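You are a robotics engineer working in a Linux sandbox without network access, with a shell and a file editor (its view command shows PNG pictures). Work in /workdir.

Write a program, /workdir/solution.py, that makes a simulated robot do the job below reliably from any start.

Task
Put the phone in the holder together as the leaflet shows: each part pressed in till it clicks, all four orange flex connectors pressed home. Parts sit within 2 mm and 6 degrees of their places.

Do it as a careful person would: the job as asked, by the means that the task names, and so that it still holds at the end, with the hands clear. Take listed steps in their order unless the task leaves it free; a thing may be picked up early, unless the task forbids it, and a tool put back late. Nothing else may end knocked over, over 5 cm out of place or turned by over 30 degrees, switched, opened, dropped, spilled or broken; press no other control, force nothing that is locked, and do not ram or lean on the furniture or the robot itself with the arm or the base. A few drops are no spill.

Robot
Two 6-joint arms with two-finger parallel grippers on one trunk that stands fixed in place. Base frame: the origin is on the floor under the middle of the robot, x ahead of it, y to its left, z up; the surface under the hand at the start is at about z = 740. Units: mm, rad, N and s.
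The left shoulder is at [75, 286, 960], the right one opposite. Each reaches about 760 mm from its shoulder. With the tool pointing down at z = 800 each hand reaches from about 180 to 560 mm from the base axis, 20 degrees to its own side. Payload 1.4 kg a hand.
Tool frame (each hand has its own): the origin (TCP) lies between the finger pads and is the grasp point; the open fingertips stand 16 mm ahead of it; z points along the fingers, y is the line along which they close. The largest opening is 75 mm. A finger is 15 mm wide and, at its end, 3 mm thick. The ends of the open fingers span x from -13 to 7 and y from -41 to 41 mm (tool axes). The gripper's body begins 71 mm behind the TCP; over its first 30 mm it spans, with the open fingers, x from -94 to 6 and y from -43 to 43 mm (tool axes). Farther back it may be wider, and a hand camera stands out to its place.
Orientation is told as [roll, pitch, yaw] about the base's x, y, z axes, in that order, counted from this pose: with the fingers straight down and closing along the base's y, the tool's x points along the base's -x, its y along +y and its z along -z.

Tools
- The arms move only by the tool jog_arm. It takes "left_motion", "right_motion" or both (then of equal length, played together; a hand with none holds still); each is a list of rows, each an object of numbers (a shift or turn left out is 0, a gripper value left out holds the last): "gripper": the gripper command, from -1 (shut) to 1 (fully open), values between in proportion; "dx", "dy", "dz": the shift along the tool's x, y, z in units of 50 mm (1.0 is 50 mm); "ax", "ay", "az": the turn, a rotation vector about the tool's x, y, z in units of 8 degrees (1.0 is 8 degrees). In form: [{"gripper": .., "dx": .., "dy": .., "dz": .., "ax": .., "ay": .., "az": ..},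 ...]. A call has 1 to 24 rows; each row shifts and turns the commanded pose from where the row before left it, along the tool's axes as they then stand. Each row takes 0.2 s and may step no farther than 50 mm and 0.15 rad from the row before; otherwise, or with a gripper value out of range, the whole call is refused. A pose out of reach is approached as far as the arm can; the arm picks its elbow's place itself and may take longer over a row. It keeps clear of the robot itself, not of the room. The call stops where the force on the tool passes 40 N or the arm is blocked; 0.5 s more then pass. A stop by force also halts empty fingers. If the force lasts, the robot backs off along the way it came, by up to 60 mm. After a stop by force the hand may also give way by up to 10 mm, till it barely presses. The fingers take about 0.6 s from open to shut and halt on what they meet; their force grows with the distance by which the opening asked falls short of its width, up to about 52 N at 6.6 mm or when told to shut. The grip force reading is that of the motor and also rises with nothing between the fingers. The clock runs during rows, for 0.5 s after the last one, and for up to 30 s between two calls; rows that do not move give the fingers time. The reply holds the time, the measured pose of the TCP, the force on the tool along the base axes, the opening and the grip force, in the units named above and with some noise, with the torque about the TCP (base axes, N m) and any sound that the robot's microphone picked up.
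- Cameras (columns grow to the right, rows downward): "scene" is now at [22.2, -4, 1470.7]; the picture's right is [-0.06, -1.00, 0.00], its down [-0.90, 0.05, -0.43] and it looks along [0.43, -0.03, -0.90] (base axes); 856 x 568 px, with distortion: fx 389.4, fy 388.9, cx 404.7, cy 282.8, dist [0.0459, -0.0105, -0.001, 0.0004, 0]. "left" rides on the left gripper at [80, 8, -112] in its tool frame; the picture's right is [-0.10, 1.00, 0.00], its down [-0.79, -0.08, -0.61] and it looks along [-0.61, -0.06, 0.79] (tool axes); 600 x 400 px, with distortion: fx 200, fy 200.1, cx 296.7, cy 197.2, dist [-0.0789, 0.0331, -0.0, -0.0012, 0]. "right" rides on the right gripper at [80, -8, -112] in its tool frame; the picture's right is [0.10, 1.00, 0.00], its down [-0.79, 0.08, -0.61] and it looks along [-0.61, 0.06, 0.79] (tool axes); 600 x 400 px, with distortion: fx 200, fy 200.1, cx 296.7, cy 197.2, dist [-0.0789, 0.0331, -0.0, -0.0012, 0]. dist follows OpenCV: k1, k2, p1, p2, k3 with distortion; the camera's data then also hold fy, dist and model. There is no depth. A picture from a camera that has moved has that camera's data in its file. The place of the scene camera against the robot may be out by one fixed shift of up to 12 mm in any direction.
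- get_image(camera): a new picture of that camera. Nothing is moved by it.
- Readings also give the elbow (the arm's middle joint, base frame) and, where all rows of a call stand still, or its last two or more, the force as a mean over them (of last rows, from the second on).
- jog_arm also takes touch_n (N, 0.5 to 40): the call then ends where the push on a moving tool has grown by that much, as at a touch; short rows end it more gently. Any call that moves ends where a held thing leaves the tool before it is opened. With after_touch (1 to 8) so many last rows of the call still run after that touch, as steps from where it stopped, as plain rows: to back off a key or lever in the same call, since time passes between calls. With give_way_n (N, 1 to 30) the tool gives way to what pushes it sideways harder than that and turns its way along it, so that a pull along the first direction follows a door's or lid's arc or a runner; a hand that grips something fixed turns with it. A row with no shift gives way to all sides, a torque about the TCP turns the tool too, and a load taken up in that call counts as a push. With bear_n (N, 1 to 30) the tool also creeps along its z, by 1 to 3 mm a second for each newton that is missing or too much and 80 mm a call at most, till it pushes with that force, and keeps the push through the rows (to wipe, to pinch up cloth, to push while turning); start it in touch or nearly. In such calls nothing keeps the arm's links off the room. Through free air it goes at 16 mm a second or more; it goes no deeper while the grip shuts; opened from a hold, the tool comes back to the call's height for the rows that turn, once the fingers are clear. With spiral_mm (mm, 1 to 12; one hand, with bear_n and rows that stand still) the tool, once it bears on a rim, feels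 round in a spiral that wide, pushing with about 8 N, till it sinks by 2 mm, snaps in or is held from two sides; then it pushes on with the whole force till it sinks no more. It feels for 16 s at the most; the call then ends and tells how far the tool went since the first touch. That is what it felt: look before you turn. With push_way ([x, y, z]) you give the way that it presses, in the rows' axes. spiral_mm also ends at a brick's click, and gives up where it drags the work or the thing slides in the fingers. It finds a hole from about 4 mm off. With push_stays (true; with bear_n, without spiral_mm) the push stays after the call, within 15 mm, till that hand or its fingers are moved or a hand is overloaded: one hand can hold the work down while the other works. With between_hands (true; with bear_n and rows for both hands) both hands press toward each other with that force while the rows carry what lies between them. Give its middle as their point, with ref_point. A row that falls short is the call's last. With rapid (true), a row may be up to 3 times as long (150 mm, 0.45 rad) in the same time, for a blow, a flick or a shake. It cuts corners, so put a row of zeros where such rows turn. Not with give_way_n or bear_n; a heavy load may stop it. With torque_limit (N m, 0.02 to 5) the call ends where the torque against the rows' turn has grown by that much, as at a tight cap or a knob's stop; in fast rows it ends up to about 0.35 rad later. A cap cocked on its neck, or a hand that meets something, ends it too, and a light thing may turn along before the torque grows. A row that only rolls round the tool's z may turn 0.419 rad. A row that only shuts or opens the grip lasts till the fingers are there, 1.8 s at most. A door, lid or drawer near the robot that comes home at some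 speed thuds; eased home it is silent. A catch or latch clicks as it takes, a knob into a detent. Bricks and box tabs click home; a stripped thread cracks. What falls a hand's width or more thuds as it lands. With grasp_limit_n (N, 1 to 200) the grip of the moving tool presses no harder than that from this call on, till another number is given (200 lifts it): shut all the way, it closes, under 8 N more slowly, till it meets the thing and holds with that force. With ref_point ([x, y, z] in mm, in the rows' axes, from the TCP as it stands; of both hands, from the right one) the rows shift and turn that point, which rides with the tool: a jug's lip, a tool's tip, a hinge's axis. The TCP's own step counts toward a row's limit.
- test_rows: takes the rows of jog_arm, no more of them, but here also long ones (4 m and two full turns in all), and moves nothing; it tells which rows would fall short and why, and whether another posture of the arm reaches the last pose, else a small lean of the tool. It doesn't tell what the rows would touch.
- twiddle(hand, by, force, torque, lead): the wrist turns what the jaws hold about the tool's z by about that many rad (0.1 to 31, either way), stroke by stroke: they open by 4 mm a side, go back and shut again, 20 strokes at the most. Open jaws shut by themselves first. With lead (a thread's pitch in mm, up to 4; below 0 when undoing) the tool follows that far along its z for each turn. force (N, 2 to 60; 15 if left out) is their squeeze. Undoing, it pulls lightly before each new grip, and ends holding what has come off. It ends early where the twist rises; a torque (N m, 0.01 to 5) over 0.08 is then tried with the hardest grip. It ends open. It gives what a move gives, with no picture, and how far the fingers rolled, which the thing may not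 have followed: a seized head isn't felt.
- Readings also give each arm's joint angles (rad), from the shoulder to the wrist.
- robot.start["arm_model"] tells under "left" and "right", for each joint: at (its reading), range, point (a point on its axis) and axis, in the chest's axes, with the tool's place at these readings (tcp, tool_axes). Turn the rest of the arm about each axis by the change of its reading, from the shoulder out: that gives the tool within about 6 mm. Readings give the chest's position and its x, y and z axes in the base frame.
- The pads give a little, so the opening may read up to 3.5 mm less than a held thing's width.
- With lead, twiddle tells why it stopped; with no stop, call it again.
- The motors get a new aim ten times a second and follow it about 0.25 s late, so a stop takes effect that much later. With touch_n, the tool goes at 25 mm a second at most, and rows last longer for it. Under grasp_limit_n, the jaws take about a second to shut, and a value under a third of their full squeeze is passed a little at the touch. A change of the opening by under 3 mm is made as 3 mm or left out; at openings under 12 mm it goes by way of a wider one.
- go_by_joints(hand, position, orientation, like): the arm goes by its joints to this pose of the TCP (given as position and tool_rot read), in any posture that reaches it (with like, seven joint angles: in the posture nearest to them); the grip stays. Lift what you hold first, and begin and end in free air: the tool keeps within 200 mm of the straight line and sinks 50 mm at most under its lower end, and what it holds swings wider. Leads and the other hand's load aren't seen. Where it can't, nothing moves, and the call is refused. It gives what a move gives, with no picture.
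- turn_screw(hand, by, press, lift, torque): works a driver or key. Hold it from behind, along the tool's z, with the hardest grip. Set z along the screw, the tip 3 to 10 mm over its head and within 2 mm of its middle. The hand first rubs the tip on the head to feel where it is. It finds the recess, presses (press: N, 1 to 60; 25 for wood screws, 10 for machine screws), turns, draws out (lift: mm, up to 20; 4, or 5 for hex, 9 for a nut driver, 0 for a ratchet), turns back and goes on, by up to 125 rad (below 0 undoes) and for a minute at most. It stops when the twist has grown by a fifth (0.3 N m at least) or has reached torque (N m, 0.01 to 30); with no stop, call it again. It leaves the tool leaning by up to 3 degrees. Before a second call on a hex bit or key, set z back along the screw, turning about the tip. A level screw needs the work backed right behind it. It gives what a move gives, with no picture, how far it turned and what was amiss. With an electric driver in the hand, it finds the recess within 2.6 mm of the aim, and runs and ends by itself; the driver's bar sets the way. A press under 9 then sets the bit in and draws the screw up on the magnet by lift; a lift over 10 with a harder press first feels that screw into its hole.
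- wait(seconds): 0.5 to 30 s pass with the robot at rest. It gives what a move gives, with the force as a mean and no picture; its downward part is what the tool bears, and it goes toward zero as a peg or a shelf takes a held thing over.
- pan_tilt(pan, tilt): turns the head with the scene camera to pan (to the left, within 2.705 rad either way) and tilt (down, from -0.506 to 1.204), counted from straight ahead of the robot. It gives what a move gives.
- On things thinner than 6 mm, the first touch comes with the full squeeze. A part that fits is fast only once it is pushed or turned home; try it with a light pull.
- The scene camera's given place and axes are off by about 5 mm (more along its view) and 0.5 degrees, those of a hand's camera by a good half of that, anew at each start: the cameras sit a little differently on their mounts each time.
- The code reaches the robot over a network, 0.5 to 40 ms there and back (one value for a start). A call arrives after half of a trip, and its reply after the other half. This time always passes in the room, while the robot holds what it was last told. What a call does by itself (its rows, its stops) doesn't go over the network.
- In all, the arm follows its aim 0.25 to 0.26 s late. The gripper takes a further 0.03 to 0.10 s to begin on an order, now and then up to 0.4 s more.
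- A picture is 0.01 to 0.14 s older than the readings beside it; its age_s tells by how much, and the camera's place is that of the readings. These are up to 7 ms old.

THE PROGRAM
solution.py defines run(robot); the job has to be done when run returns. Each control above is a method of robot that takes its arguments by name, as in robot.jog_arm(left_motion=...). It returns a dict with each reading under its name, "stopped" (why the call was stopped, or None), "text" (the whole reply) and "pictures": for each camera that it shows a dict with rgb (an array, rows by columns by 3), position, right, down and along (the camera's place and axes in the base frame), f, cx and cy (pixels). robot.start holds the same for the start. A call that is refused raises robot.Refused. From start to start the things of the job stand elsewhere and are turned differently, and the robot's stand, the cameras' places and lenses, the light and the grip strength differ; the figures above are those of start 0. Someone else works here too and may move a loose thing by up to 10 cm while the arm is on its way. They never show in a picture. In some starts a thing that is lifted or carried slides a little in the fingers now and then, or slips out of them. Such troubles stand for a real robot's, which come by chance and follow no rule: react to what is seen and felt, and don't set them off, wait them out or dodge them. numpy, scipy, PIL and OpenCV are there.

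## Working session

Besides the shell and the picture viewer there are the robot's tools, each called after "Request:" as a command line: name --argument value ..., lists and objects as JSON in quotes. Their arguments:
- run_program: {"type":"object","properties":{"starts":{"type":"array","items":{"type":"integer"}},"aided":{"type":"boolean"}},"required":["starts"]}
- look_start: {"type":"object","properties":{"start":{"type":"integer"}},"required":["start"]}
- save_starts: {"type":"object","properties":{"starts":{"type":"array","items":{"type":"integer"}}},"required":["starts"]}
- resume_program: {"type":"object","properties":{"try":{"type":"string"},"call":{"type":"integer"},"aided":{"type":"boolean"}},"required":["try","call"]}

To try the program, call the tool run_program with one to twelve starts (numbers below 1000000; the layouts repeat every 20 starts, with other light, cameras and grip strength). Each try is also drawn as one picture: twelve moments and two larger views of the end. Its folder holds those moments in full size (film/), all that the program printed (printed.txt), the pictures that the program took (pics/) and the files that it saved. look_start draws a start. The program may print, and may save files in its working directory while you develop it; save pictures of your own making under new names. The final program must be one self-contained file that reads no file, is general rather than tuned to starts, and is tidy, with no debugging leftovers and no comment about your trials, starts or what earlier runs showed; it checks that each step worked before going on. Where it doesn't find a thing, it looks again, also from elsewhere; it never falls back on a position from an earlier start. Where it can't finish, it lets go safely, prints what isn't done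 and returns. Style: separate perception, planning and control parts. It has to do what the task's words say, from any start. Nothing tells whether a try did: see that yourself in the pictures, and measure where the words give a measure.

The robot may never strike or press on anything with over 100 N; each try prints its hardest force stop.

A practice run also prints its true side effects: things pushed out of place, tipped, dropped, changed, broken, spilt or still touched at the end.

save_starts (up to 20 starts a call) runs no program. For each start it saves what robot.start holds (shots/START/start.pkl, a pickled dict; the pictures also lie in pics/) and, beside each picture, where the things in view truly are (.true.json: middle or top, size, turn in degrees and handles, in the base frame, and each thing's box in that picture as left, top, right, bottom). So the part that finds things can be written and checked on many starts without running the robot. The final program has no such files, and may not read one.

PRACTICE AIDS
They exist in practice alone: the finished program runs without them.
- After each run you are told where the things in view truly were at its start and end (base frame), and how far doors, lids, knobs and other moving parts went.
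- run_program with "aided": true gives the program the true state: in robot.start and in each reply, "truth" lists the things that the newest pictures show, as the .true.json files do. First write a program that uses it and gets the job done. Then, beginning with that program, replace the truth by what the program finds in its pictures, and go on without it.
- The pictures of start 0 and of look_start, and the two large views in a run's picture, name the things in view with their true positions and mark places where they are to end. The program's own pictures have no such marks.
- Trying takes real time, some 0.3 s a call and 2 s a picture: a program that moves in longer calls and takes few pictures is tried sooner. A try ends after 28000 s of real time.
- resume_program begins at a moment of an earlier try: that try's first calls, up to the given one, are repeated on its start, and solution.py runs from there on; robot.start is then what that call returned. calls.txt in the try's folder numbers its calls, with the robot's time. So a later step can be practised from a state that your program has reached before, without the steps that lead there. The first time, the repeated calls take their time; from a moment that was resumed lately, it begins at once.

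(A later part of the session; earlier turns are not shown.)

```bash
cd /workdir && wc -l src/* && cat src/h_job.py
```

```text
    12 src/a_head.py
   130 src/a_model.py
    42 src/a_place.py
   270 src/b_render.py
   132 src/c_align.py
   348 src/d_arm.py
   218 src/e_world.py
   397 src/f_find.py
   343 src/g_plan.py
   439 src/h_job.py
  2331 total
# ---------------------------------------------------------------------------
# Control: the job
# ---------------------------------------------------------------------------

HOVER, CARRY = 14.0, 44.0       # the fingertips' height over what is looked at, and when crossing over
DRAG_FORCE = 10.0
PLAY, FLEX = 1.0, 0.35          # how far the readings move while the fingertips stay: at once, and per newton
PRESS_FORCES = (12, 19, 25, 29, 31, 33)
SWAYS = [(1, 0), (-1, 0), (0, 1), (0, -1), (0, 0)]


class Job:
    def __init__(self, robot):
        self.robot, self.world, self.sounds = robot, World(), []
        self.arms = [Arm(robot, side, self.sounds) for side in ("left", "right")]
        self.active = self.arms[0]

    # -- getting about --------------------------------------------------------

    def park(self, arm):
        """Take a hand up and back to its own side."""
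        rest = arm.calibration.to_workplace @ tool_pose((240, 340 * arm.sign, TABLE + 190))
        arm.move(raised(arm.tool, max(0.0, 80 - tip_of(arm.tool)[2])), rest, rest=0)

    def use(self, arm):
        if self.active is not arm:
            self.park(self.active)
        self.active = arm

    def go(self, arm, goal, **options):
        """Approach a pose from wherever the hand is, crossing over at carrying height."""
        self.use(arm)
        here, via = arm.tool, []
        twist = twist_between(here, goal)
        if np.linalg.norm(twist[:2]) > 12 or np.linalg.norm(twist[3:]) > 0.25:
            start, end = (raised(p, max(0.0, CARRY - tip_of(p)[2])) for p in (here, raised(goal, RUN_UP_LENGTH)))
            via = [start, start, end, end]
            if tip_of(start)[2] > CARRY + 40:
                via.insert(-2, raised(end, 40))
        return arm.approach(goal, via, **options)

    def look(self, arm, held=(), view=None):
        """Take a picture with a hand's camera and find where that camera is."""
        view = view or snapshot(arm)
        locate_camera(arm, self.world, view, held)
        even_out(view, self.world.bodies())
        return view

    def look_at(self, spot, close=False, loose=()):
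        """Look at a spot; loose lists point sets round what cannot tell where the camera is."""
        arm, tool = viewpoint(self.arms, np.asarray(spot, float), self.active, close)
        self.go(arm, tool, opening=75)
        return self.look(arm, [apply(inverse(arm.tool), points) for points in loose])

    # -- getting to know the place and the hands ---------------------------------

    def get_bearings(self):
        for arm in self.arms:
            self.park(arm)
        for pan, tilt in ((None, None), (0.0, 1.1), (0.4, 1.0), (-0.4, 1.0), (0.0, 0.85)):
            if pan is not None:
                self.robot.pan_tilt(pan=pan, tilt=tilt)
            workplace = find_workplace(self.world, self.robot.get_image(camera="scene")["pictures"]["scene"])
            if workplace is not None:
                break
        else:
            raise Trouble("the holder and the mats are not to be seen")
        for arm in self.arms:
            arm.calibration = Calibration(arm.kinematics, workplace)
        for arm in self.arms[::-1]:
            self.calibrate(arm)

    def calibrate(self, arm):
        """Find a hand's camera on the hand, the hand in the workplace, and its fingertips' height."""
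        self.use(arm)
        arm.move(nearest_reachable(arm, [(-70 - 20 * k, (60 + 25 * k) * arm.sign) for k in range(5)], 120),
                 rest=2, opening=75)
        view = snapshot(arm)
        fit_mount(arm, [view], [])
        self.look(arm, view=view)
        bare = [(x, y * arm.sign) for x, y in ((-100, 85), (-125, 95), (-88, 100))]
        arm.approach(nearest_reachable(arm, [(-135, 75 * arm.sign)], 55))
        views = [self.look(arm)]
        arm.grip(16)
        arm.play([{}])
        views.append(self.look(arm))
        fit_mount(arm, views, self.world.bodies())
        arm.grip(0)
        touch = raised(nearest_reachable(arm, bare, -5), 5)
        arm.approach(raised(touch, 20))
        self.look(arm)
        arm.approach(raised(touch, 3))
        arm.push_on(8)
        self.look(arm)
        height = apply(arm.tool, [(NEAR_EDGE, 0, TIP), (FAR_EDGE, 0, TIP)])[:, 2].min()
        sight = (0, 0, TIP) - arm.mount[:3, 3]
        remount(arm, shifted(arm.mount, -sight * height / sight[2]))
        arm.leave()

    # -- finding parts ---------------------------------------------------------------

    def search(self, part):
        """Look for a part: where it was lost, on its own mat, round the holder, on the other mat."""
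        side = math.copysign(1, part.post[1, 3])
        rounds = [([(x, 225 * side) for x in (-80, -20, 40)], mat_region(side)),
                  ([(-110, 0), (-15, 45), (-15, -45), (45, 0)], (-185, 100, -125, 125)),
                  ([(x, -225 * side) for x in (-80, -20, 40)], mat_region(-side)),
                  ([(x, y * side) for x in (-130, 30) for y in (160, 300)], mat_region(side))]
        if part.last_seen is not None:
            x, y = part.last_seen
            near = (max(x - 70, -185), min(x + 70, 100), y - 70, y + 70)
            rounds.insert(0, ([(x, y), (x - 35, y + 25), (x - 35, y - 25)], near))
        unknown = []
        for number, (spots, region) in enumerate(rounds):
            views = [self.look_at((*spot, 0)) for spot in spots]
            survey(self.world, part, views, region)
            if part.pose is not None:
                part.side_in_doubt = part.may_have_tumbled
                return
            unknown += [(score / (1 + number), at) for score, at in unknown_things(self.world, views, region)]
        part.misses.clear()
        for _ in range(3 if unknown and part.may_have_tumbled else 0):
            _, spot = max(unknown, key=lambda thing: thing[0] / 4 ** part.pinches_near(thing[1]))
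            try:
                if self.topple(part, spot):
                    return
            except Trouble:
                self.back_off()

    def topple(self, part, spot):
        """Pinch at a spot where a part may stand on edge; returns whether it was caught, and laid down."""
        part.pinches.append(spot)
        arm, tool = plan_pinch(self.arms, spot, Relief(self.world.bodies()), self.active)
        self.go(arm, raised(tool, HOVER), opening=PINCH_OPENING)
        self.look(arm)
        arm.approach(tool, tolerance=1.3)
        arm.grip(0)
        arm.leave()
        caught = arm.opening > 0.5
        if caught:
            self.lay_down(arm, part)
        return caught

    def check_side(self, part):
        """Look closely at a part that may have tumbled, to see which side is up."""
        part.side_in_doubt = False
        views = [self.look_at(part.pose[:3, 3] + (0, y, 0), close=True) for y in (-12, 12)]
        part.pose = fit_part(self.world, part, part.pose, views)
        part.upside_down = marks_shown(self.world, part, views) < MARKED - 0.05 * part.sweeps

    # -- moving parts ------------------------------------------------------------------

    def transfer(self, part):
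        """Take a part to its seat, or to a place from which it can be gripped better."""
        try:
            plan, relief = self.hover_over(part)
            start, hold = part.pose, self.pick_up(plan.arm, part, plan.grasp, lightly=bool(plan.sweep))
        except Trouble:
            if part.pose is not None:
                part.lose(None if len(part.misses) == 2 else part.pose[:2, 3])
            raise
        arm, width = plan.arm, plan.grasp.width
        part.lose(start[:2, 3])
        try:
            if plan.sweep:
                self.turn_over(arm, part, hold, plan.sweep)
            else:
                self.put_down(arm, part, hold, width, plan.target, relief)
        except Trouble:
            part.lose(tip_of(arm.tool))
            if arm.holds(width):
                arm.rise_to(CARRY)
                self.put_down(arm, part, hold, width, start, relief)
            elif arm.holds_flat(part.thickness):
                self.lay_down(arm, part)
            raise

    def hover_over(self, part):
        """Plan a transfer, and see from just over the part that the plan still holds."""
        for _ in range(4):
            plan, relief = plan_transfer(self.world, self.arms, part, self.active)
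            if plan is None:
                part.misses.append(tool_pose(part.pose[:3, 3]))
                raise Trouble(f"no way was found to grip the {part.name} and bring it to its seat")
            arm, grasp, planned = plan.arm, plan.grasp, part.pose
            self.go(arm, raised(planned @ inverse(grasp.hold), HOVER), opening=max(grasp.opening, 26))
            view = self.look(arm)
            confirm(self.world, part, view)
            keep_track(self.world, view, part)
            if part.pose is None:
                raise Trouble(f"the {part.name} is no longer where it was")
            relief = Relief(self.world.bodies(part))
            fingers = apply(part.pose @ inverse(grasp.hold), finger_points(grasp.width, grasp.opening))
            if (np.linalg.norm(twist_between(planned, part.pose) * (1, 1, 1, 20, 20, 20)) < 4
                    and relief.rise_needed(fingers) < 0.7):
                break
        return plan, relief

    def pick_up(self, arm, part, grasp, lightly):
        """Grip a part; returns its pose in the tool frame."""
        tool = part.pose @ inverse(grasp.hold)
        part.grips.append(tool)
        part.misses.append(tool)
        error = arm.approach(raised(tool, 1.5), tolerance=1.3, opening=grasp.opening)
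        arm.push_on(max(0.5, 1.9 + error[2]))
        hold = pose((inverse(arm.tool) @ part.pose)[:3, 3] * (1, 0, 1), grasp.hold[:3, :3])
        if lightly:
            arm.grip_lightly(grasp.width, grasp.opening)
        else:
            arm.grip(0)
        arm.leave()
        if arm.holds(grasp.width):
            part.misses.clear()
            part.was_held = True
            return hold
        if arm.holds_flat(part.thickness) and not at_frame_wall(tip_of(arm.tool)):
            self.lay_down(arm, part)
        else:
            arm.grip(grasp.opening)
        raise Trouble(f"the fingers missed the {part.name}")

    def lay_down(self, arm, part):
        """Let a part that has rolled on edge between the fingers tip over in a free place."""
        tool = plan_lay_down(self.world, arm, part)
        part.lose(tip_of(tool))
        part.misses.clear()
        self.go(arm, tool, stride=20)
        arm.grip(30)

    def turn_over(self, arm, part, hold, sweep):
        """Sweep the lightly held part over a post along these poses of the tool, and let it go."""
        part.sweeps += 1
        self.go(arm, raised(sweep[0], HOVER + 4), stride=20)
        self.look(arm, held=[apply(hold, part.box * 1.05)])
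        arm.approach(sweep[0], tolerance=1.0)
        arm.move(*sweep[1:], stride=4, rest=3)
        arm.grip(arm.opening + 12)
        part.upside_down = False
        part.lose(tip_of(sweep[-1]))
        self.back_off()

    def put_down(self, arm, part, hold, width, target, relief):
        """Carry the held part to target, let it go, and see where it has come to lie."""
        release = release_pose(target, hold, width, relief)[0]
        self.go(arm, raised(release, 6), stride=30)
        view = self.look(arm, held=[apply(hold, part.box * 1.05)])
        hold = in_hand(self.world, part, arm.tool, hold, view)
        release = release_pose(target, hold, width, relief)[0]
        arm.approach(release, tolerance=0.65)
        if not arm.holds(width):
            raise Trouble(f"the {part.name} slipped out")
        let_go = arm.tool @ hold
        arm.grip(release_opening(release, width, relief))
        arm.leave()
        arm.approach(raised(release, HOVER))
        if width < 26:
            arm.grip(30)
        self.observe(arm, part, pose((*let_go[:2, 3], target[2, 3]), target[:3, :3]))

    def observe(self, arm, part, *expected):
        """See where a part lies that the hand has just left; its place is unknown if it is not there."""
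        part.pose = expected[0]
        view = self.look(arm)
        part.pose, part.views = best_fit(self.world, part, expected, view), [view]
        if part.pose[2, 3] > PLATE and rides_on_stop(frame_shifts(self.world, view)) and self.seat_frame():
            return part.lose(expected[0][:2, 3])
        doubtful = evidence(self.world, part, part.pose, [view])[1] < CONVINCING
        if doubtful or part.over_seat and off_seat(part) > 0.6 and part.size[:2].max() < 16:
            part.views.append(self.look_at(part.pose[:3, 3], close=True))
            part.pose = fit_part(self.world, part, part.pose, part.views)
        if max(evidence(self.world, part, part.pose, [view])[1] for view in part.views) < PRESENT:
            part.lose(expected[0][:2, 3])

    def seat_frame(self):
        """Push the phone's frame back wherever it rides on a stop of the holder; returns whether it did."""
        pushes = np.zeros(len(BY_STOPS))
        for _ in range(12):
            shifts = frame_shifts(self.world, self.look_at((0, 0, FLOOR), loose=[frame_rim(4.0)]))
            if not rides_on_stop(shifts):
                return pushes.any()
            stop = np.argmax((shifts * (UP + 2 * OUTWARD)).sum(1) - 1.5 * pushes)
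            pushes[stop] += 1
            arm, start, end = plan_push(self.arms, stop, shifts[stop], Relief([self.world.fixed]), self.active)
            try:
                self.use(arm)
                arm.grip(0)
                self.go(arm, start, tolerance=1.2)
                arm.move(end, stride=4)
                arm.move(start, stride=8)
            except Trouble:
                self.back_off()
        raise Trouble("the phone's frame does not lie in its holder")

    # -- pressing ------------------------------------------------------------------------

    def press(self, arm, gap, sway=0.0):
        """Press down ever harder till something clicks; at last a share of the force goes to all sides."""
        arm.touch_down(gap)
        for force in PRESS_FORCES:
            if not arm.latched and arm.force[2] < PRESS_FORCES[-1] - 3:
                arm.bear(-force * UP)
        if sway and not arm.latched:
            arm.bear(*[24 * np.array([sway * x, sway * y, -1]) for x, y in SWAYS for _ in range(2)])
        arm.leave()

    def put_fingers_over(self, part):
        """Bring a shut hand to just over the middle of a part; returns the arm and its pose in touch."""
        top = apply(part.pose, (0, 0, part.size[2] if part.flank > 1.5 else part.flank + 1.2))
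        arm, tool = plan_press(self.arms, top, Relief(self.world.bodies(part)), self.active,
                               lean_cost=6.0 if part.small else 3.5, failed=part.presses)
        self.use(arm)
        arm.grip(0)
        if arm.opening > 3:
            arm.grip(75)
            part.lose(tip_of(arm.tool))
            raise Trouble(f"the {part.name} was left hanging in the fingers")
        if np.linalg.norm(twist_between(arm.tool, tool) * (1, 1, 0, 100, 100, 100)) > 35:
            self.go(arm, raised(tool, HOVER))
            self.look(arm)
        error = self.go(arm, raised(tool, 2), tolerance=0.8 if part.small else 1.3)
        return arm, tool, 2 + error[2]

    def lift_off(self, arm, tool, part, *expected):
        """Take the fingers off a part and, unless it has clicked home, see where it lies."""
        arm.approach(raised(tool, HOVER))
        if not arm.latched:
            arm.grip(40)
            self.observe(arm, part, *expected)

    def press_home(self, part):
        arm, tool, gap = self.put_fingers_over(part)
        part.presses.append(tool)
        self.press(arm, gap, 0.2)
        self.lift_off(arm, tool, part, part.pose)
        part.side_in_doubt = part.may_have_tumbled and len(part.presses) % 3 == 0 and not self.sounds

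    def drag(self, part):
        """Slide a part towards its seat under the shut fingers."""
        way = (part.seat - part.pose)[:3, 3] * (1, 1, 0)
        arm, tool, gap = self.put_fingers_over(part)
        arm.touch_down(gap)
        arm.bear(-DRAG_FORCE * UP)
        start = tip_of(arm.tool)
        for pull in np.arange(0.1, 1.0, 0.04) * DRAG_FORCE:
            arm.bear(pull * unit(way) - DRAG_FORCE * UP)
            moved = (tip_of(arm.tool) - start) @ unit(way) - PLAY - pull * FLEX
            if moved > np.linalg.norm(way) or arm.force[2] < 0 or arm.latched:
                break
        arm.bear(-DRAG_FORCE * UP)
        arm.move(raised(arm.tool, RUN_UP_LENGTH))
        self.lift_off(arm, tool, part, *[shifted(part.pose, share * way) for share in (1, 0.5, 0)])

    def fit_in(self, part):
        """Bring a part to its seat and press it home, starting over from wherever it gets to."""
        failure, transfers, presses, drags, vain = None, 0, 0, 0, 0
        self.sounds.clear()
        for _ in range(40):
            if vain > 3:
                raise Trouble(f"the {part.name} is not to be found")
            try:
                if part.pose is None:
                    self.search(part)
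                    vain += part.pose is None
                elif part.side_in_doubt:
                    self.check_side(part)
                elif part.upside_down:
                    self.transfer(part)
                elif presses < (1 if self.sounds else 3) and off_seat(part) < 1 + 0.2 * max(0, transfers - 2):
                    presses += 1
                    self.press_home(part)
                elif drags + (part.flank > 1.5 and turn_off_seat(part) > 1) < transfers and can_be_dragged(part):
                    drags, presses = drags + 1, 0
                    self.drag(part)
                else:
                    transfers, presses = transfers + 1, 0
                    self.transfer(part)
            except Trouble as trouble:
                failure = trouble
                self.back_off()
            if self.active.latched:
                part.settle_in()
                return
        raise failure or Trouble(f"the {part.name} does not click home")

    def back_off(self):
        """Let go of whatever is held and lift the hand."""
        arm = self.active
        with contextlib.suppress(Trouble):
            if arm.opening > 1:
                arm.grip(arm.opening + 4)
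        arm.rise_to(CARRY)

    def plug_in(self, flap):
        """Sweep an open connector down from behind with the shut fingers, and press it home."""
        self.sounds.clear()
        for _ in range(4):
            along, relief = flap.hinge[:3, 1], Relief([self.world.fixed])
            arm, tool = plan_press(self.arms, apply(flap.hinge, (0, PLUG_AT, 0)), relief, self.active, (0.0,))
            behind = shifted(tool, 5 * UP - along * (PLUG_AT + 12))
            try:
                self.use(arm)
                arm.grip(0)
                self.go(arm, raised(behind, HOVER))
                self.look(arm)
                arm.approach(behind, tolerance=1.3)
                arm.move(shifted(tool, 5 * UP + along * 4.5), stride=6)
                arm.approach(raised(tool, 3), tolerance=1.1)
                self.press(arm, 4.0)
                arm.approach(raised(tool, HOVER))
                arm.grip(40)
                flap.angle = flap_angle(self.world, flap, self.look(arm))
            except Trouble:
                self.back_off()
            if flap.angle < 0.4:
                flap.angle, flap.done = 0.0, True
                return
        raise Trouble(f"the {flap.name} does not stay down")

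    def assemble(self):
        self.get_bearings()
        for name in ORDER:
            if name in self.world.parts:
                self.fit_in(self.world.parts[name])
            else:
                self.plug_in(self.world.connectors[name])
        self.seat_frame()


def run(robot):
    job = Job(robot)
    try:
        job.assemble()
    except (Trouble, robot.Refused) as trouble:
        things = {**job.world.parts, **job.world.connectors}
        left = [name for name in ORDER if not things[name].done] or ["seating the frame"]
        print(f"Stopped: {trouble}. Not done: {', '.join(left)}.")
    with contextlib.suppress(Trouble, robot.Refused):
        job.back_off()
        job.park(job.active)
```

Request:
run_program --starts '[700,701,702,703,704,705,706,707,709,710,711,718]' --aided false

```text
start 700: the program ran to its end; ended at 844 s after 482 calls; force stops 0; side effects: none; picture: runs/051_start700/film.png
truly, at the start (base frame, mm): earpiece middle [257.0, 204.0, 745.0], turned -101.0 degrees; light sensor middle [261.0, 275.0, 752.0], turned -85.0 degrees; logic board middle [421.0, 174.0, 751.0], turned -96.0 degrees; copper shield middle [356.0, 181.0, 744.0], turned -82.0 degrees; tin shield middle [291.0, 254.0, 744.0], turned -88.0 degrees; main camera middle [327.0, 268.0, 745.0], turned -74.0 degrees; wide-angle camera middle [364.0, 225.0, 752.0], turned -95.0 degrees; port board middle [264.0, -165.0, 752.0], turned -79.0 degrees; brass shield middle [316.0, -283.0, 744.0], turned -73.0 degrees; vibration motor middle [264.0, -287.0, 752.0], turned -90.0 degrees; loudspeaker middle [355.0, -206.0, 745.0], turned -116.0 degrees; earphone jack middle [279.0, -236.0, 745.0], turned -69.0 degrees; pouch battery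 middle [418.0, -183.0, 752.0], turned -87.0 degrees; camera cover middle [423.0, 274.0, 750.0], turned -91.0 degrees; speaker cover middle [418.0, -287.0, 750.0], turned -94.0 degrees; display connector middle [381.0, 28.0, 765.0], turned to 120.0 degrees (shut 0.0, open 125.0)
truly, at the end (base frame, mm): logic board middle [376.0, 52.0, 758.0], turned -90.0 degrees; main camera middle [355.0, 62.0, 760.0], turned -90.0 degrees; wide-angle camera middle [354.0, 43.0, 760.0], turned -90.0 degrees; pouch battery middle [376.0, -9.0, 759.0], turned -90.0 degrees; camera cover middle [376.0, 56.0, 761.0], turned -90.0 degrees; speaker cover middle [376.0, -65.0, 761.0], turned -90.0 degrees; round cell middle [258.0, -530.0, 752.0], turned -90.0 degrees; round cell middle [307.0, -530.0, 752.0], turned 90.0 degrees; round cell middle [357.0, -530.0, 752.0], turned -90.0 degrees; contact plate middle [438.0, -525.0, 752.0], turned -90.0 degrees; round cell middle [258.0, -630.0, 752.0], turned 90.0 degrees; round cell middle [307.0, -630.0, 752.0], turned -90.0 degrees; round cell middle [357.0, -630.0, 752.0], turned 90.0 degrees; contact plate middle [438.0, -580.0, 752.0], turned -90.0 degrees; phone frame middle [376.0, 0.0, 757.0], turned -90.0 degrees; contact plate middle [438.0, -635.0, 752.0], turned -90.0 degrees
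truly, parts that move: display connector turns from 0 (shut) to 125 (open) degrees: 120 at the start, 120 to 120 on the way, 120 at the end

start 701: the program ran to its end; ended at 1360 s after 709 calls; force stops 1, the hardest at 40 N; side effects: none; picture: runs/051_start701/film.png
truly, at the start (base frame, mm): logic board middle [571.0, 270.0, 751.0], turned -94.0 degrees; copper shield middle [449.0, 283.0, 744.0], turned -90.0 degrees; tin shield middle [488.0, 344.0, 744.0], turned -77.0 degrees; main camera middle [510.0, 294.0, 745.0], turned -62.0 degrees; port board middle [414.0, -88.0, 745.0], turned -80.0 degrees; brass shield middle [489.0, -65.0, 744.0], turned -125.0 degrees; loudspeaker middle [487.0, -104.0, 745.0], turned -77.0 degrees; pouch battery middle [568.0, -83.0, 752.0], turned -87.0 degrees; camera cover middle [572.0, 379.0, 750.0], turned -89.0 degrees; speaker cover middle [568.0, -187.0, 750.0], turned -94.0 degrees; round cell middle [408.0, -430.0, 752.0], turned -90.0 degrees; round cell middle [408.0, -530.0, 752.0], turned 90.0 degrees; round cell middle [457.0, -430.0, 752.0], turned 90.0 degrees; round cell middle [457.0, -530.0, 752.0], turned -90.0 degrees; round cell middle [507.0, -430.0, 752.0], turned -90.0 degrees; round cell middle [507.0, -530.0, 752.0], turned 90.0 degrees
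truly, at the end (base frame, mm): logic board middle [526.0, 151.0, 758.0], turned -90.0 degrees; main camera middle [505.0, 161.0, 760.0], turned 0.0 degrees; wide-angle camera middle [504.0, 143.0, 760.0], turned -90.0 degrees; pouch battery middle [526.0, 91.0, 759.0], turned -90.0 degrees; camera cover middle [526.0, 156.0, 761.0], turned -90.0 degrees; speaker cover middle [526.0, 35.0, 761.0], turned -90.0 degrees; round cell middle [408.0, -430.0, 752.0], turned -90.0 degrees; round cell middle [457.0, -430.0, 752.0], turned 90.0 degrees; round cell middle [408.0, -530.0, 752.0], turned 90.0 degrees; round cell middle [507.0, -430.0, 752.0], turned -90.0 degrees; round cell middle [457.0, -530.0, 752.0], turned -90.0 degrees; round cell middle [507.0, -530.0, 752.0], turned 90.0 degrees; phone frame middle [526.0, 100.0, 757.0], turned -90.0 degrees; contact plate middle [588.0, -425.0, 752.0], turned -90.0 degrees; contact plate middle [588.0, -480.0, 752.0], turned -90.0 degrees; contact plate middle [588.0, -535.0, 752.0], turned -90.0 degrees
truly, parts that move: display connector turns from 0 (shut) to 125 (open) degrees: 120 at the start, -0 to 120 on the way, -0 at the end; fingerprint connector turns from 0 (shut) to 125 (open) degrees: 120 at the start, -0 to 120 on the way, -0 at the end; pouch battery connector turns from 0 (shut) to 125 (open) degrees: 95 at the start, -0 to 95 on the way, -0 at the end; port connector turns from 0 (shut) to 125 (open) degrees: 120 at the start, 120 to 120 on the way, 120 at the end

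start 702: the program ran to its end; ended at 1032 s after 584 calls; force stops 1, the hardest at 40 N; side effects: none; picture: runs/051_start702/film.png
truly, at the start (base frame, mm): selfie camera middle [261.0, 155.0, 752.0], turned -82.0 degrees; earpiece middle [318.0, 277.0, 745.0], turned -111.0 degrees; light sensor middle [261.0, 275.0, 752.0], turned -85.0 degrees; logic board middle [421.0, 174.0, 751.0], turned -96.0 degrees; copper shield middle [351.0, 162.0, 744.0], turned -63.0 degrees; tin shield middle [317.0, 233.0, 749.0], turned -117.0 degrees; main camera middle [350.0, 272.0, 745.0], turned -61.0 degrees; wide-angle camera middle [364.0, 225.0, 752.0], turned -95.0 degrees; port board middle [266.0, -189.0, 745.0], turned -86.0 degrees; brass shield middle [303.0, -275.0, 744.0], turned -105.0 degrees; vibration motor middle [264.0, -287.0, 752.0], turned -90.0 degrees; loudspeaker middle [355.0, -215.0, 745.0], turned -102.0 degrees; pouch battery middle [413.0, -186.0, 752.0], turned -87.0 degrees; camera cover middle [414.0, 278.0, 750.0], turned -86.0 degrees; speaker cover middle [422.0, -283.0, 750.0], turned -92.0 degrees; phone frame middle [376.0, 0.0, 757.0], turned -90.0 degrees
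truly, at the end (base frame, mm): logic board middle [376.0, 52.0, 758.0], turned -90.0 degrees; main camera middle [355.0, 62.0, 760.0], turned -90.0 degrees; wide-angle camera middle [354.0, 43.0, 760.0], turned -90.0 degrees; pouch battery middle [376.0, -9.0, 759.0], turned -90.0 degrees; camera cover middle [376.0, 56.0, 761.0], turned -90.0 degrees; speaker cover middle [376.0, -65.0, 761.0], turned -90.0 degrees; round cell middle [258.0, -530.0, 752.0], turned -90.0 degrees; round cell middle [307.0, -530.0, 752.0], turned 90.0 degrees; round cell middle [357.0, -530.0, 752.0], turned -90.0 degrees; contact plate middle [438.0, -525.0, 752.0], turned -90.0 degrees; round cell middle [258.0, -630.0, 752.0], turned 90.0 degrees; round cell middle [307.0, -630.0, 752.0], turned -90.0 degrees; round cell middle [357.0, -630.0, 752.0], turned 90.0 degrees; contact plate middle [438.0, -580.0, 752.0], turned -90.0 degrees; contact plate middle [438.0, -635.0, 752.0], turned -90.0 degrees; phone frame middle [376.0, 0.0, 757.0], turned -90.0 degrees
truly, parts that move: port connector turns from 0 (shut) to 125 (open) degrees: 120 at the start, 120 to 120 on the way, 120 at the end; fingerprint connector turns from 0 (shut) to 125 (open) degrees: 120 at the start, -0 to 120 on the way, -0 at the end; display connector turns from 0 (shut) to 125 (open) degrees: 120 at the start, -0 to 120 on the way, -0 at the end; pouch battery connector turns from 0 (shut) to 125 (open) degrees: 95 at the start, -0 to 95 on the way, -0 at the end

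start 703: the program ran to its end; ended at 1515 s after 477 calls; force stops 0; side effects: none; picture: runs/051_start703/film.png
truly, at the start (base frame, mm): selfie camera middle [261.0, 255.0, 752.0], turned -82.0 degrees; earpiece middle [259.0, 287.0, 745.0], turned -76.0 degrees; light sensor middle [261.0, 375.0, 752.0], turned -85.0 degrees; logic board middle [417.0, 270.0, 751.0], turned -99.0 degrees; copper shield middle [308.0, 277.0, 744.0], turned -71.0 degrees; tin shield middle [311.0, 376.0, 744.0], turned -83.0 degrees; main camera middle [447.0, 322.0, 745.0], turned -83.0 degrees; wide-angle camera middle [364.0, 325.0, 752.0], turned -95.0 degrees; port board middle [270.0, -64.0, 752.0], turned -84.0 degrees; brass shield middle [310.0, -93.0, 744.0], turned -119.0 degrees; vibration motor middle [264.0, -187.0, 752.0], turned -90.0 degrees; loudspeaker middle [356.0, -104.0, 745.0], turned -92.0 degrees; earphone jack middle [267.0, -114.0, 745.0], turned -79.0 degrees; pouch battery middle [418.0, -83.0, 752.0], turned -87.0 degrees; camera cover middle [420.0, 375.0, 750.0], turned -84.0 degrees; speaker cover middle [332.0, -188.0, 744.0], turned -95.0 degrees
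truly, at the end (base frame, mm): earpiece middle [259.0, 287.0, 745.0], turned -76.0 degrees; light sensor middle [357.0, 176.0, 759.0], turned -90.0 degrees; logic board middle [417.0, 270.0, 751.0], turned -99.0 degrees; copper shield middle [308.0, 277.0, 744.0], turned -71.0 degrees; tin shield middle [311.0, 376.0, 744.0], turned -83.0 degrees; main camera middle [447.0, 322.0, 745.0], turned -83.0 degrees; wide-angle camera middle [364.0, 325.0, 752.0], turned -95.0 degrees; port board middle [270.0, -64.0, 752.0], turned -84.0 degrees; brass shield middle [310.0, -93.0, 744.0], turned -119.0 degrees; vibration motor middle [264.0, -187.0, 752.0], turned -90.0 degrees; loudspeaker middle [356.0, -104.0, 745.0], turned -92.0 degrees; earphone jack middle [267.0, -114.0, 745.0], turned -79.0 degrees; pouch battery middle [418.0, -83.0, 752.0], turned -87.0 degrees; camera cover middle [420.0, 375.0, 750.0], turned -84.0 degrees; speaker cover middle [332.0, -188.0, 744.0], turned -95.0 degrees; round cell middle [258.0, -430.0, 752.0], turned -90.0 degrees
truly, parts that move: fingerprint connector turns from 0 (shut) to 125 (open) degrees: 120 at the start, 120 to 120 on the way, 120 at the end; display connector turns from 0 (shut) to 125 (open) degrees: 120 at the start, 120 to 120 on the way, 120 at the end; pouch battery connector turns from 0 (shut) to 125 (open) degrees: 95 at the start, 95 to 95 on the way, 95 at the end; port connector turns from 0 (shut) to 125 (open) degrees: 120 at the start, 120 to 120 on the way, 120 at the end
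Stopped: the selfie camera is not to be found. Not done: selfie camera, earpiece, logic board, tin shield, copper shield, wide-angle camera, main camera, port board, brass shield, vibration motor, earphone jack, loudspeaker, display connector, fingerprint connector, port connector, pouch battery, battery connector, speaker cover, camera cover.

start 704: the program ran to its end; ended at 1070 s after 586 calls; force stops 0; side effects: none; picture: runs/051_start704/film.png
truly, at the start (base frame, mm): light sensor middle [361.0, 225.0, 752.0], turned -85.0 degrees; logic board middle [515.0, 121.0, 751.0], turned -98.0 degrees; copper shield middle [403.0, 110.0, 749.0], turned -82.0 degrees; tin shield middle [438.0, 141.0, 744.0], turned -84.0 degrees; main camera middle [502.0, 171.0, 745.0], turned -65.0 degrees; port board middle [364.0, -223.0, 752.0], turned -80.0 degrees; brass shield middle [368.0, -306.0, 744.0], turned -129.0 degrees; vibration motor middle [364.0, -337.0, 752.0], turned -90.0 degrees; loudspeaker middle [407.0, -234.0, 745.0], turned -80.0 degrees; earphone jack middle [420.0, -321.0, 745.0], turned -67.0 degrees; pouch battery middle [518.0, -233.0, 752.0], turned -87.0 degrees; camera cover middle [528.0, 230.0, 750.0], turned -87.0 degrees; speaker cover middle [518.0, -337.0, 750.0], turned -94.0 degrees; phone frame middle [476.0, -50.0, 757.0], turned -90.0 degrees; phone leaflet middle [728.0, -48.0, 873.0], turned -88.0 degrees; round cell middle [358.0, -580.0, 752.0], turned -90.0 degrees
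truly, at the end (base frame, mm): logic board middle [476.0, 1.0, 758.0], turned -90.0 degrees; main camera middle [455.0, 11.0, 760.0], turned -90.0 degrees; wide-angle camera middle [454.0, -7.0, 760.0], turned -90.0 degrees; pouch battery middle [476.0, -59.0, 759.0], turned -90.0 degrees; camera cover middle [476.0, 6.0, 761.0], turned -89.0 degrees; speaker cover middle [476.0, -115.0, 761.0], turned -90.0 degrees; round cell middle [358.0, -580.0, 752.0], turned -90.0 degrees; round cell middle [407.0, -580.0, 752.0], turned 90.0 degrees; round cell middle [457.0, -580.0, 752.0], turned -90.0 degrees; round cell middle [358.0, -680.0, 752.0], turned 90.0 degrees; round cell middle [407.0, -680.0, 752.0], turned -90.0 degrees; phone frame middle [476.0, -50.0, 757.0], turned -90.0 degrees; contact plate middle [538.0, -575.0, 752.0], turned -90.0 degrees
truly, parts that move: display connector turns from 0 (shut) to 125 (open) degrees: 120 at the start, -0 to 120 on the way, -0 at the end; fingerprint connector turns from 0 (shut) to 125 (open) degrees: 120 at the start, -0 to 120 on the way, -0 at the end; pouch battery connector turns from 0 (shut) to 125 (open) degrees: 95 at the start, -0 to 95 on the way, -0 at the end; port connector turns from 0 (shut) to 125 (open) degrees: 120 at the start, -0 to 120 on the way, -0 at the end

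start 705: the program ran to its end; ended at 1168 s after 630 calls; force stops 0; side effects: none; picture: runs/051_start705/film.png
truly, at the start (base frame, mm): earpiece middle [351.0, 382.0, 745.0], turned -110.0 degrees; logic board middle [466.0, 265.0, 751.0], turned -95.0 degrees; copper shield middle [339.0, 285.0, 744.0], turned -101.0 degrees; tin shield middle [403.0, 258.0, 744.0], turned -82.0 degrees; main camera middle [397.0, 356.0, 745.0], turned -78.0 degrees; port board middle [313.0, -93.0, 745.0], turned -82.0 degrees; brass shield middle [372.0, -174.0, 744.0], turned -81.0 degrees; vibration motor middle [314.0, -187.0, 752.0], turned -90.0 degrees; loudspeaker middle [406.0, -87.0, 745.0], turned -106.0 degrees; pouch battery middle [469.0, -89.0, 752.0], turned -92.0 degrees; camera cover middle [483.0, 371.0, 750.0], turned -83.0 degrees; speaker cover middle [468.0, -187.0, 750.0], turned -94.0 degrees; phone frame middle [426.0, 100.0, 757.0], turned -90.0 degrees; round cell middle [308.0, -430.0, 752.0], turned -90.0 degrees; round cell middle [357.0, -430.0, 752.0], turned 90.0 degrees
truly, at the end (base frame, mm): logic board middle [426.0, 151.0, 758.0], turned -90.0 degrees; main camera middle [405.0, 161.0, 760.0], turned -90.0 degrees; wide-angle camera middle [404.0, 143.0, 760.0], turned -90.0 degrees; pouch battery middle [426.0, 91.0, 759.0], turned -90.0 degrees; camera cover middle [426.0, 156.0, 761.0], turned -90.0 degrees; speaker cover middle [426.0, 35.0, 761.0], turned -88.0 degrees; round cell middle [308.0, -430.0, 752.0], turned -90.0 degrees; round cell middle [357.0, -430.0, 752.0], turned 90.0 degrees; round cell middle [407.0, -430.0, 752.0], turned -90.0 degrees; round cell middle [308.0, -530.0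, 752.0], turned 90.0 degrees; round cell middle [357.0, -530.0, 752.0], turned -90.0 degrees; round cell middle [407.0, -530.0, 752.0], turned 90.0 degrees; contact plate middle [488.0, -425.0, 752.0], turned -90.0 degrees; contact plate middle [488.0, -480.0, 752.0], turned -90.0 degrees; phone frame middle [426.0, 100.0, 757.0], turned -90.0 degrees; contact plate middle [488.0, -535.0, 752.0], turned -90.0 degrees
truly, parts that move: fingerprint connector turns from 0 (shut) to 125 (open) degrees: 120 at the start, -0 to 120 on the way, -0 at the end; display connector turns from 0 (shut) to 125 (open) degrees: 120 at the start, -0 to 120 on the way, -0 at the end; pouch battery connector turns from 0 (shut) to 125 (open) degrees: 95 at the start, -0 to 95 on the way, -0 at the end; port connector turns from 0 (shut) to 125 (open) degrees: 120 at the start, -0 to 120 on the way, -0 at the end

start 706: the program ran to its end; ended at 979 s after 545 calls; force stops 0; side effects: none; picture: runs/051_start706/film.png
truly, at the start (base frame, mm): earpiece middle [264.0, 396.0, 745.0], turned -96.0 degrees; light sensor middle [261.0, 425.0, 752.0], turned -85.0 degrees; logic board middle [421.0, 320.0, 751.0], turned -94.0 degrees; copper shield middle [312.0, 304.0, 751.0], turned -83.0 degrees; tin shield middle [331.0, 423.0, 744.0], turned -83.0 degrees; main camera middle [355.0, 318.0, 745.0], turned -89.0 degrees; wide-angle camera middle [364.0, 375.0, 752.0], turned -95.0 degrees; port board middle [264.0, -13.0, 752.0], turned -85.0 degrees; brass shield middle [306.0, -59.0, 744.0], turned -95.0 degrees; vibration motor middle [264.0, -137.0, 752.0], turned -90.0 degrees; loudspeaker middle [360.0, -50.0, 745.0], turned -104.0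 degrees; pouch battery middle [418.0, -33.0, 752.0], turned -87.0 degrees; camera cover middle [434.0, 425.0, 750.0], turned -90.0 degrees; speaker cover middle [418.0, -137.0, 750.0], turned -94.0 degrees; display connector middle [381.0, 178.0, 765.0], turned to 120.0 degrees (shut 0.0, open 125.0); phone frame middle [376.0, 150.0, 757.0], turned -90.0 degrees
truly, at the end (base frame, mm): logic board middle [376.0, 202.0, 758.0], turned -90.0 degrees; main camera middle [356.0, 212.0, 760.0], turned -90.0 degrees; wide-angle camera middle [354.0, 193.0, 760.0], turned -90.0 degrees; pouch battery middle [376.0, 141.0, 759.0], turned -90.0 degrees; camera cover middle [376.0, 206.0, 761.0], turned -90.0 degrees; speaker cover middle [376.0, 85.0, 761.0], turned -90.0 degrees; round cell middle [258.0, -380.0, 752.0], turned -90.0 degrees; round cell middle [307.0, -380.0, 752.0], turned 90.0 degrees; round cell middle [258.0, -480.0, 752.0], turned 90.0 degrees; round cell middle [357.0, -380.0, 752.0], turned -90.0 degrees; round cell middle [307.0, -480.0, 752.0], turned -90.0 degrees; round cell middle [357.0, -480.0, 752.0], turned 90.0 degrees; contact plate middle [438.0, -375.0, 752.0], turned -90.0 degrees; contact plate middle [438.0, -430.0, 752.0], turned -90.0 degrees; phone frame middle [376.0, 150.0, 757.0], turned -90.0 degrees; contact plate middle [438.0, -485.0, 752.0], turned -90.0 degrees
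truly, parts that move: display connector turns from 0 (shut) to 125 (open) degrees: 120 at the start, -0 to 120 on the way, -0 at the end; fingerprint connector turns from 0 (shut) to 125 (open) degrees: 120 at the start, -0 to 120 on the way, -0 at the end; pouch battery connector turns from 0 (shut) to 125 (open) degrees: 95 at the start, -0 to 95 on the way, -0 at the end; port connector turns from 0 (shut) to 125 (open) degrees: 120 at the start, -0 to 120 on the way, -0 at the end

start 707: the program ran to its end; ended at 974 s after 557 calls; force stops 0; side effects: none; picture: runs/051_start707/film.png
truly, at the start (base frame, mm): earpiece middle [307.0, 243.0, 745.0], turned -98.0 degrees; light sensor middle [311.0, 325.0, 752.0], turned -85.0 degrees; logic board middle [472.0, 219.0, 751.0], turned -85.0 degrees; copper shield middle [411.0, 217.0, 744.0], turned -77.0 degrees; tin shield middle [314.0, 294.0, 744.0], turned -75.0 degrees; main camera middle [359.0, 322.0, 745.0], turned -97.0 degrees; port board middle [327.0, -114.0, 750.0], turned -84.0 degrees; brass shield middle [370.0, -100.0, 744.0], turned -94.0 degrees; vibration motor middle [314.0, -237.0, 752.0], turned -90.0 degrees; loudspeaker middle [406.0, -135.0, 745.0], turned -99.0 degrees; earphone jack middle [384.0, -225.0, 745.0], turned -94.0 degrees; pouch battery middle [468.0, -133.0, 752.0], turned -87.0 degrees; camera cover middle [473.0, 323.0, 750.0], turned -91.0 degrees; speaker cover middle [468.0, -237.0, 750.0], turned -94.0 degrees; phone frame middle [426.0, 50.0, 757.0], turned -90.0 degrees; round cell middle [308.0, -480.0, 752.0], turned -90.0 degrees
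truly, at the end (base frame, mm): logic board middle [426.0, 102.0, 758.0], turned -90.0 degrees; main camera middle [405.0, 112.0, 760.0], turned -90.0 degrees; wide-angle camera middle [404.0, 93.0, 760.0], turned -90.0 degrees; pouch battery middle [426.0, 41.0, 759.0], turned -89.0 degrees; camera cover middle [426.0, 106.0, 761.0], turned -90.0 degrees; speaker cover middle [426.0, -15.0, 761.0], turned -90.0 degrees; round cell middle [308.0, -480.0, 752.0], turned -90.0 degrees; round cell middle [357.0, -480.0, 752.0], turned 90.0 degrees; round cell middle [407.0, -480.0, 752.0], turned -90.0 degrees; round cell middle [308.0, -580.0, 752.0], turned 90.0 degrees; round cell middle [357.0, -580.0, 752.0], turned -90.0 degrees; contact plate middle [488.0, -475.0, 752.0], turned -90.0 degrees; round cell middle [407.0, -580.0, 752.0], turned 90.0 degrees; contact plate middle [488.0, -530.0, 752.0], turned -90.0 degrees; phone frame middle [426.0, 50.0, 757.0], turned -90.0 degrees; contact plate middle [488.0, -585.0, 752.0], turned -90.0 degrees

start 709: the program ran to its end; ended at 936 s after 543 calls; force stops 0; side effects: none; picture: runs/051_start709/film.png
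truly, at the start (base frame, mm): selfie camera middle [261.0, 105.0, 752.0], turned -82.0 degrees; earpiece middle [262.0, 188.0, 745.0], turned -115.0 degrees; light sensor middle [261.0, 225.0, 752.0], turned -85.0 degrees; logic board middle [425.0, 122.0, 751.0], turned -93.0 degrees; copper shield middle [364.0, 104.0, 744.0], turned -78.0 degrees; tin shield middle [313.0, 198.0, 744.0], turned -118.0 degrees; main camera middle [342.0, 143.0, 745.0], turned -66.0 degrees; wide-angle camera middle [364.0, 175.0, 752.0], turned -95.0 degrees; port board middle [275.0, -213.0, 751.0], turned -81.0 degrees; brass shield middle [334.0, -331.0, 744.0], turned -117.0 degrees; vibration motor middle [264.0, -337.0, 752.0], turned -90.0 degrees; loudspeaker middle [346.0, -249.0, 745.0], turned -82.0 degrees; earphone jack middle [258.0, -309.0, 745.0], turned -95.0 degrees; pouch battery middle [418.0, -233.0, 752.0], turned -87.0 degrees; camera cover middle [431.0, 229.0, 750.0], turned -90.0 degrees; speaker cover middle [418.0, -337.0, 750.0], turned -94.0 degrees
truly, at the end (base frame, mm): logic board middle [376.0, 2.0, 758.0], turned -90.0 degrees; main camera middle [355.0, 12.0, 760.0], turned -90.0 degrees; wide-angle camera middle [354.0, -7.0, 760.0], turned -91.0 degrees; pouch battery middle [376.0, -59.0, 759.0], turned -90.0 degrees; camera cover middle [376.0, 6.0, 761.0], turned -90.0 degrees; speaker cover middle [376.0, -115.0, 761.0], turned -90.0 degrees; round cell middle [258.0, -580.0, 752.0], turned -90.0 degrees; round cell middle [307.0, -580.0, 752.0], turned 90.0 degrees; round cell middle [357.0, -580.0, 752.0], turned -90.0 degrees; contact plate middle [438.0, -575.0, 752.0], turned -90.0 degrees; phone frame middle [376.0, -50.0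, 757.0], turned -90.0 degrees; round cell middle [258.0, -680.0, 752.0], turned 90.0 degrees; round cell middle [307.0, -680.0, 752.0], turned -90.0 degrees; contact plate middle [438.0, -630.0, 752.0], turned -90.0 degrees; round cell middle [357.0, -680.0, 752.0], turned 90.0 degrees; contact plate middle [438.0, -685.0, 752.0], turned -90.0 degrees
truly, parts that move: display connector turns from 0 (shut) to 125 (open) degrees: 120 at the start, -0 to 120 on the way, -0 at the end; fingerprint connector turns from 0 (shut) to 125 (open) degrees: 120 at the start, 120 to 120 on the way, 120 at the end; pouch battery connector turns from 0 (shut) to 125 (open) degrees: 95 at the start, -0 to 95 on the way, -0 at the end; port connector turns from 0 (shut) to 125 (open) degrees: 120 at the start, -0 to 120 on the way, -0 at the end

start 710: the program ran to its end; ended at 938 s after 528 calls; force stops 0; side effects: none; picture: runs/051_start710/film.png
truly, at the start (base frame, mm): logic board middle [522.0, 168.0, 751.0], turned -96.0 degrees; copper shield middle [457.0, 177.0, 744.0], turned -59.0 degrees; tin shield middle [393.0, 268.0, 744.0], turned -85.0 degrees; main camera middle [363.0, 185.0, 745.0], turned -58.0 degrees; port board middle [369.0, -161.0, 752.0], turned -85.0 degrees; brass shield middle [416.0, -291.0, 744.0], turned -116.0 degrees; loudspeaker middle [451.0, -172.0, 745.0], turned -95.0 degrees; pouch battery middle [514.0, -184.0, 752.0], turned -85.0 degrees; camera cover middle [528.0, 280.0, 750.0], turned -87.0 degrees; speaker cover middle [518.0, -287.0, 750.0], turned -94.0 degrees; phone frame middle [476.0, 0.0, 757.0], turned -90.0 degrees; display connector middle [481.0, 28.0, 765.0], turned to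 120.0 degrees (shut 0.0, open 125.0); round cell middle [358.0, -530.0, 752.0], turned -90.0 degrees; round cell middle [407.0, -530.0, 752.0], turned 90.0 degrees
truly, at the end (base frame, mm): logic board middle [476.0, 51.0, 758.0], turned -90.0 degrees; main camera middle [456.0, 61.0, 760.0], turned -90.0 degrees; wide-angle camera middle [454.0, 43.0, 760.0], turned -90.0 degrees; pouch battery middle [476.0, -9.0, 759.0], turned -90.0 degrees; camera cover middle [476.0, 56.0, 761.0], turned -90.0 degrees; speaker cover middle [476.0, -65.0, 761.0], turned -90.0 degrees; round cell middle [358.0, -530.0, 752.0], turned -90.0 degrees; round cell middle [407.0, -530.0, 752.0], turned 90.0 degrees; round cell middle [457.0, -530.0, 752.0], turned -90.0 degrees; round cell middle [358.0, -630.0, 752.0], turned 90.0 degrees; round cell middle [407.0, -630.0, 752.0], turned -90.0 degrees; contact plate middle [538.0, -525.0, 752.0], turned -90.0 degrees; round cell middle [457.0, -630.0, 752.0], turned 90.0 degrees; contact plate middle [538.0, -580.0, 752.0], turned -90.0 degrees
truly, parts that move: display connector turns from 0 (shut) to 125 (open) degrees: 120 at the start, -0 to 120 on the way, -0 at the end; fingerprint connector turns from 0 (shut) to 125 (open) degrees: 120 at the start, -0 to 120 on the way, -0 at the end; pouch battery connector turns from 0 (shut) to 125 (open) degrees: 95 at the start, -0 to 95 on the way, -0 at the end; port connector turns from 0 (shut) to 125 (open) degrees: 120 at the start, 120 to 120 on the way, 120 at the end

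start 711: the program ran to its end; ended at 1402 s after 415 calls; force stops 0; side effects: none; picture: runs/051_start711/film.png
truly, at the start (base frame, mm): earpiece middle [417.0, 380.0, 748.0], turned -122.0 degrees; logic board middle [521.0, 270.0, 751.0], turned -94.0 degrees; copper shield middle [416.0, 260.0, 751.0], turned -61.0 degrees; tin shield middle [438.0, 298.0, 744.0], turned -82.0 degrees; main camera middle [460.0, 388.0, 745.0], turned -58.0 degrees; port board middle [365.0, -56.0, 752.0], turned -83.0 degrees; brass shield middle [430.0, -174.0, 744.0], turned -73.0 degrees; vibration motor middle [364.0, -187.0, 752.0], turned -90.0 degrees; loudspeaker middle [433.0, -79.0, 745.0], turned -104.0 degrees; earphone jack middle [428.0, -124.0, 745.0], turned -80.0 degrees; pouch battery middle [515.0, -88.0, 752.0], turned -88.0 degrees; camera cover middle [528.0, 380.0, 750.0], turned -87.0 degrees; speaker cover middle [518.0, -187.0, 750.0], turned -94.0 degrees; phone frame middle [476.0, 100.0, 757.0], turned -90.0 degrees; round cell middle [358.0, -430.0, 752.0], turned -90.0 degrees; round cell middle [407.0, -430.0, 752.0], turned 90.0 degrees
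truly, at the end (base frame, mm): earpiece middle [407.0, 380.0, 746.0], turned -11.0 degrees; light sensor middle [457.0, 176.0, 759.0], turned -90.0 degrees; logic board middle [521.0, 270.0, 751.0], turned -94.0 degrees; copper shield middle [416.0, 260.0, 751.0], turned -61.0 degrees; tin shield middle [438.0, 298.0, 744.0], turned -82.0 degrees; main camera middle [460.0, 388.0, 745.0], turned -58.0 degrees; port board middle [365.0, -56.0, 752.0], turned -83.0 degrees; brass shield middle [430.0, -174.0, 744.0], turned -73.0 degrees; vibration motor middle [364.0, -187.0, 752.0], turned -90.0 degrees; loudspeaker middle [433.0, -79.0, 745.0], turned -104.0 degrees; earphone jack middle [428.0, -124.0, 745.0], turned -80.0 degrees; pouch battery middle [515.0, -88.0, 752.0], turned -88.0 degrees; camera cover middle [528.0, 380.0, 750.0], turned -87.0 degrees; speaker cover middle [518.0, -187.0, 750.0], turned -94.0 degrees; round cell middle [358.0, -430.0, 752.0], turned -90.0 degrees; round cell middle [407.0, -430.0, 752.0], turned 90.0 degrees
truly, parts that move: display connector turns from 0 (shut) to 125 (open) degrees: 120 at the start, 120 to 120 on the way, 120 at the end; fingerprint connector turns from 0 (shut) to 125 (open) degrees: 120 at the start, 120 to 120 on the way, 120 at the end; port connector turns from 0 (shut) to 125 (open) degrees: 120 at the start, 120 to 120 on the way, 120 at the end; pouch battery connector turns from 0 (shut) to 125 (open) degrees: 95 at the start, 95 to 95 on the way, 95 at the end
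Stopped: the earpiece is not to be found. Not done: earpiece, logic board, tin shield, copper shield, wide-angle camera, main camera, port board, brass shield, vibration motor, earphone jack, loudspeaker, display connector, fingerprint connector, port connector, pouch battery, battery connector, speaker cover, camera cover.

start 718: the program ran to its end; ended at 1060 s after 584 calls; force stops 0; side effects: none; picture: runs/051_start718/film.png
truly, at the start (base frame, mm): earpiece middle [404.0, 203.0, 745.0], turned -83.0 degrees; logic board middle [521.0, 120.0, 751.0], turned -94.0 degrees; copper shield middle [419.0, 129.0, 744.0], turned -75.0 degrees; tin shield middle [370.0, 196.0, 744.0], turned -107.0 degrees; main camera middle [392.0, 229.0, 745.0], turned -83.0 degrees; wide-angle camera middle [464.0, 175.0, 752.0], turned -95.0 degrees; port board middle [372.0, -211.0, 752.0], turned -84.0 degrees; brass shield middle [386.0, -286.0, 744.0], turned -78.0 degrees; vibration motor middle [364.0, -337.0, 752.0], turned -90.0 degrees; loudspeaker middle [457.0, -225.0, 745.0], turned -97.0 degrees; earphone jack middle [456.0, -318.0, 745.0], turned -87.0 degrees; pouch battery middle [518.0, -233.0, 752.0], turned -87.0 degrees; camera cover middle [532.0, 224.0, 750.0], turned -89.0 degrees; speaker cover middle [523.0, -337.0, 750.0], turned -96.0 degrees; phone frame middle [476.0, -50.0, 757.0], turned -90.0 degrees; display connector middle [480.0, -22.0, 765.0], turned to 120.0 degrees (shut 0.0, open 125.0)
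truly, at the end (base frame, mm): logic board middle [476.0, 2.0, 758.0], turned -90.0 degrees; main camera middle [455.0, 12.0, 760.0], turned -89.0 degrees; wide-angle camera middle [454.0, -7.0, 760.0], turned -90.0 degrees; pouch battery middle [476.0, -59.0, 759.0], turned -90.0 degrees; camera cover middle [476.0, 6.0, 761.0], turned -90.0 degrees; speaker cover middle [476.0, -115.0, 761.0], turned -90.0 degrees; round cell middle [358.0, -580.0, 752.0], turned -90.0 degrees; round cell middle [407.0, -580.0, 752.0], turned 90.0 degrees; round cell middle [457.0, -580.0, 752.0], turned -90.0 degrees; phone frame middle [476.0, -50.0, 757.0], turned -90.0 degrees; round cell middle [358.0, -680.0, 752.0], turned 90.0 degrees; round cell middle [407.0, -680.0, 752.0], turned -90.0 degrees
truly, parts that move: display connector turns from 0 (shut) to 125 (open) degrees: 120 at the start, 120 to 120 on the way, 120 at the end; fingerprint connector turns from 0 (shut) to 125 (open) degrees: 120 at the start, 120 to 120 on the way, 120 at the end; pouch battery connector turns from 0 (shut) to 125 (open) degrees: 95 at the start, 95 to 95 on the way, 95 at the end; port connector turns from 0 (shut) to 125 (open) degrees: 120 at the start, -0 to 120 on the way, -0 at the end
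```

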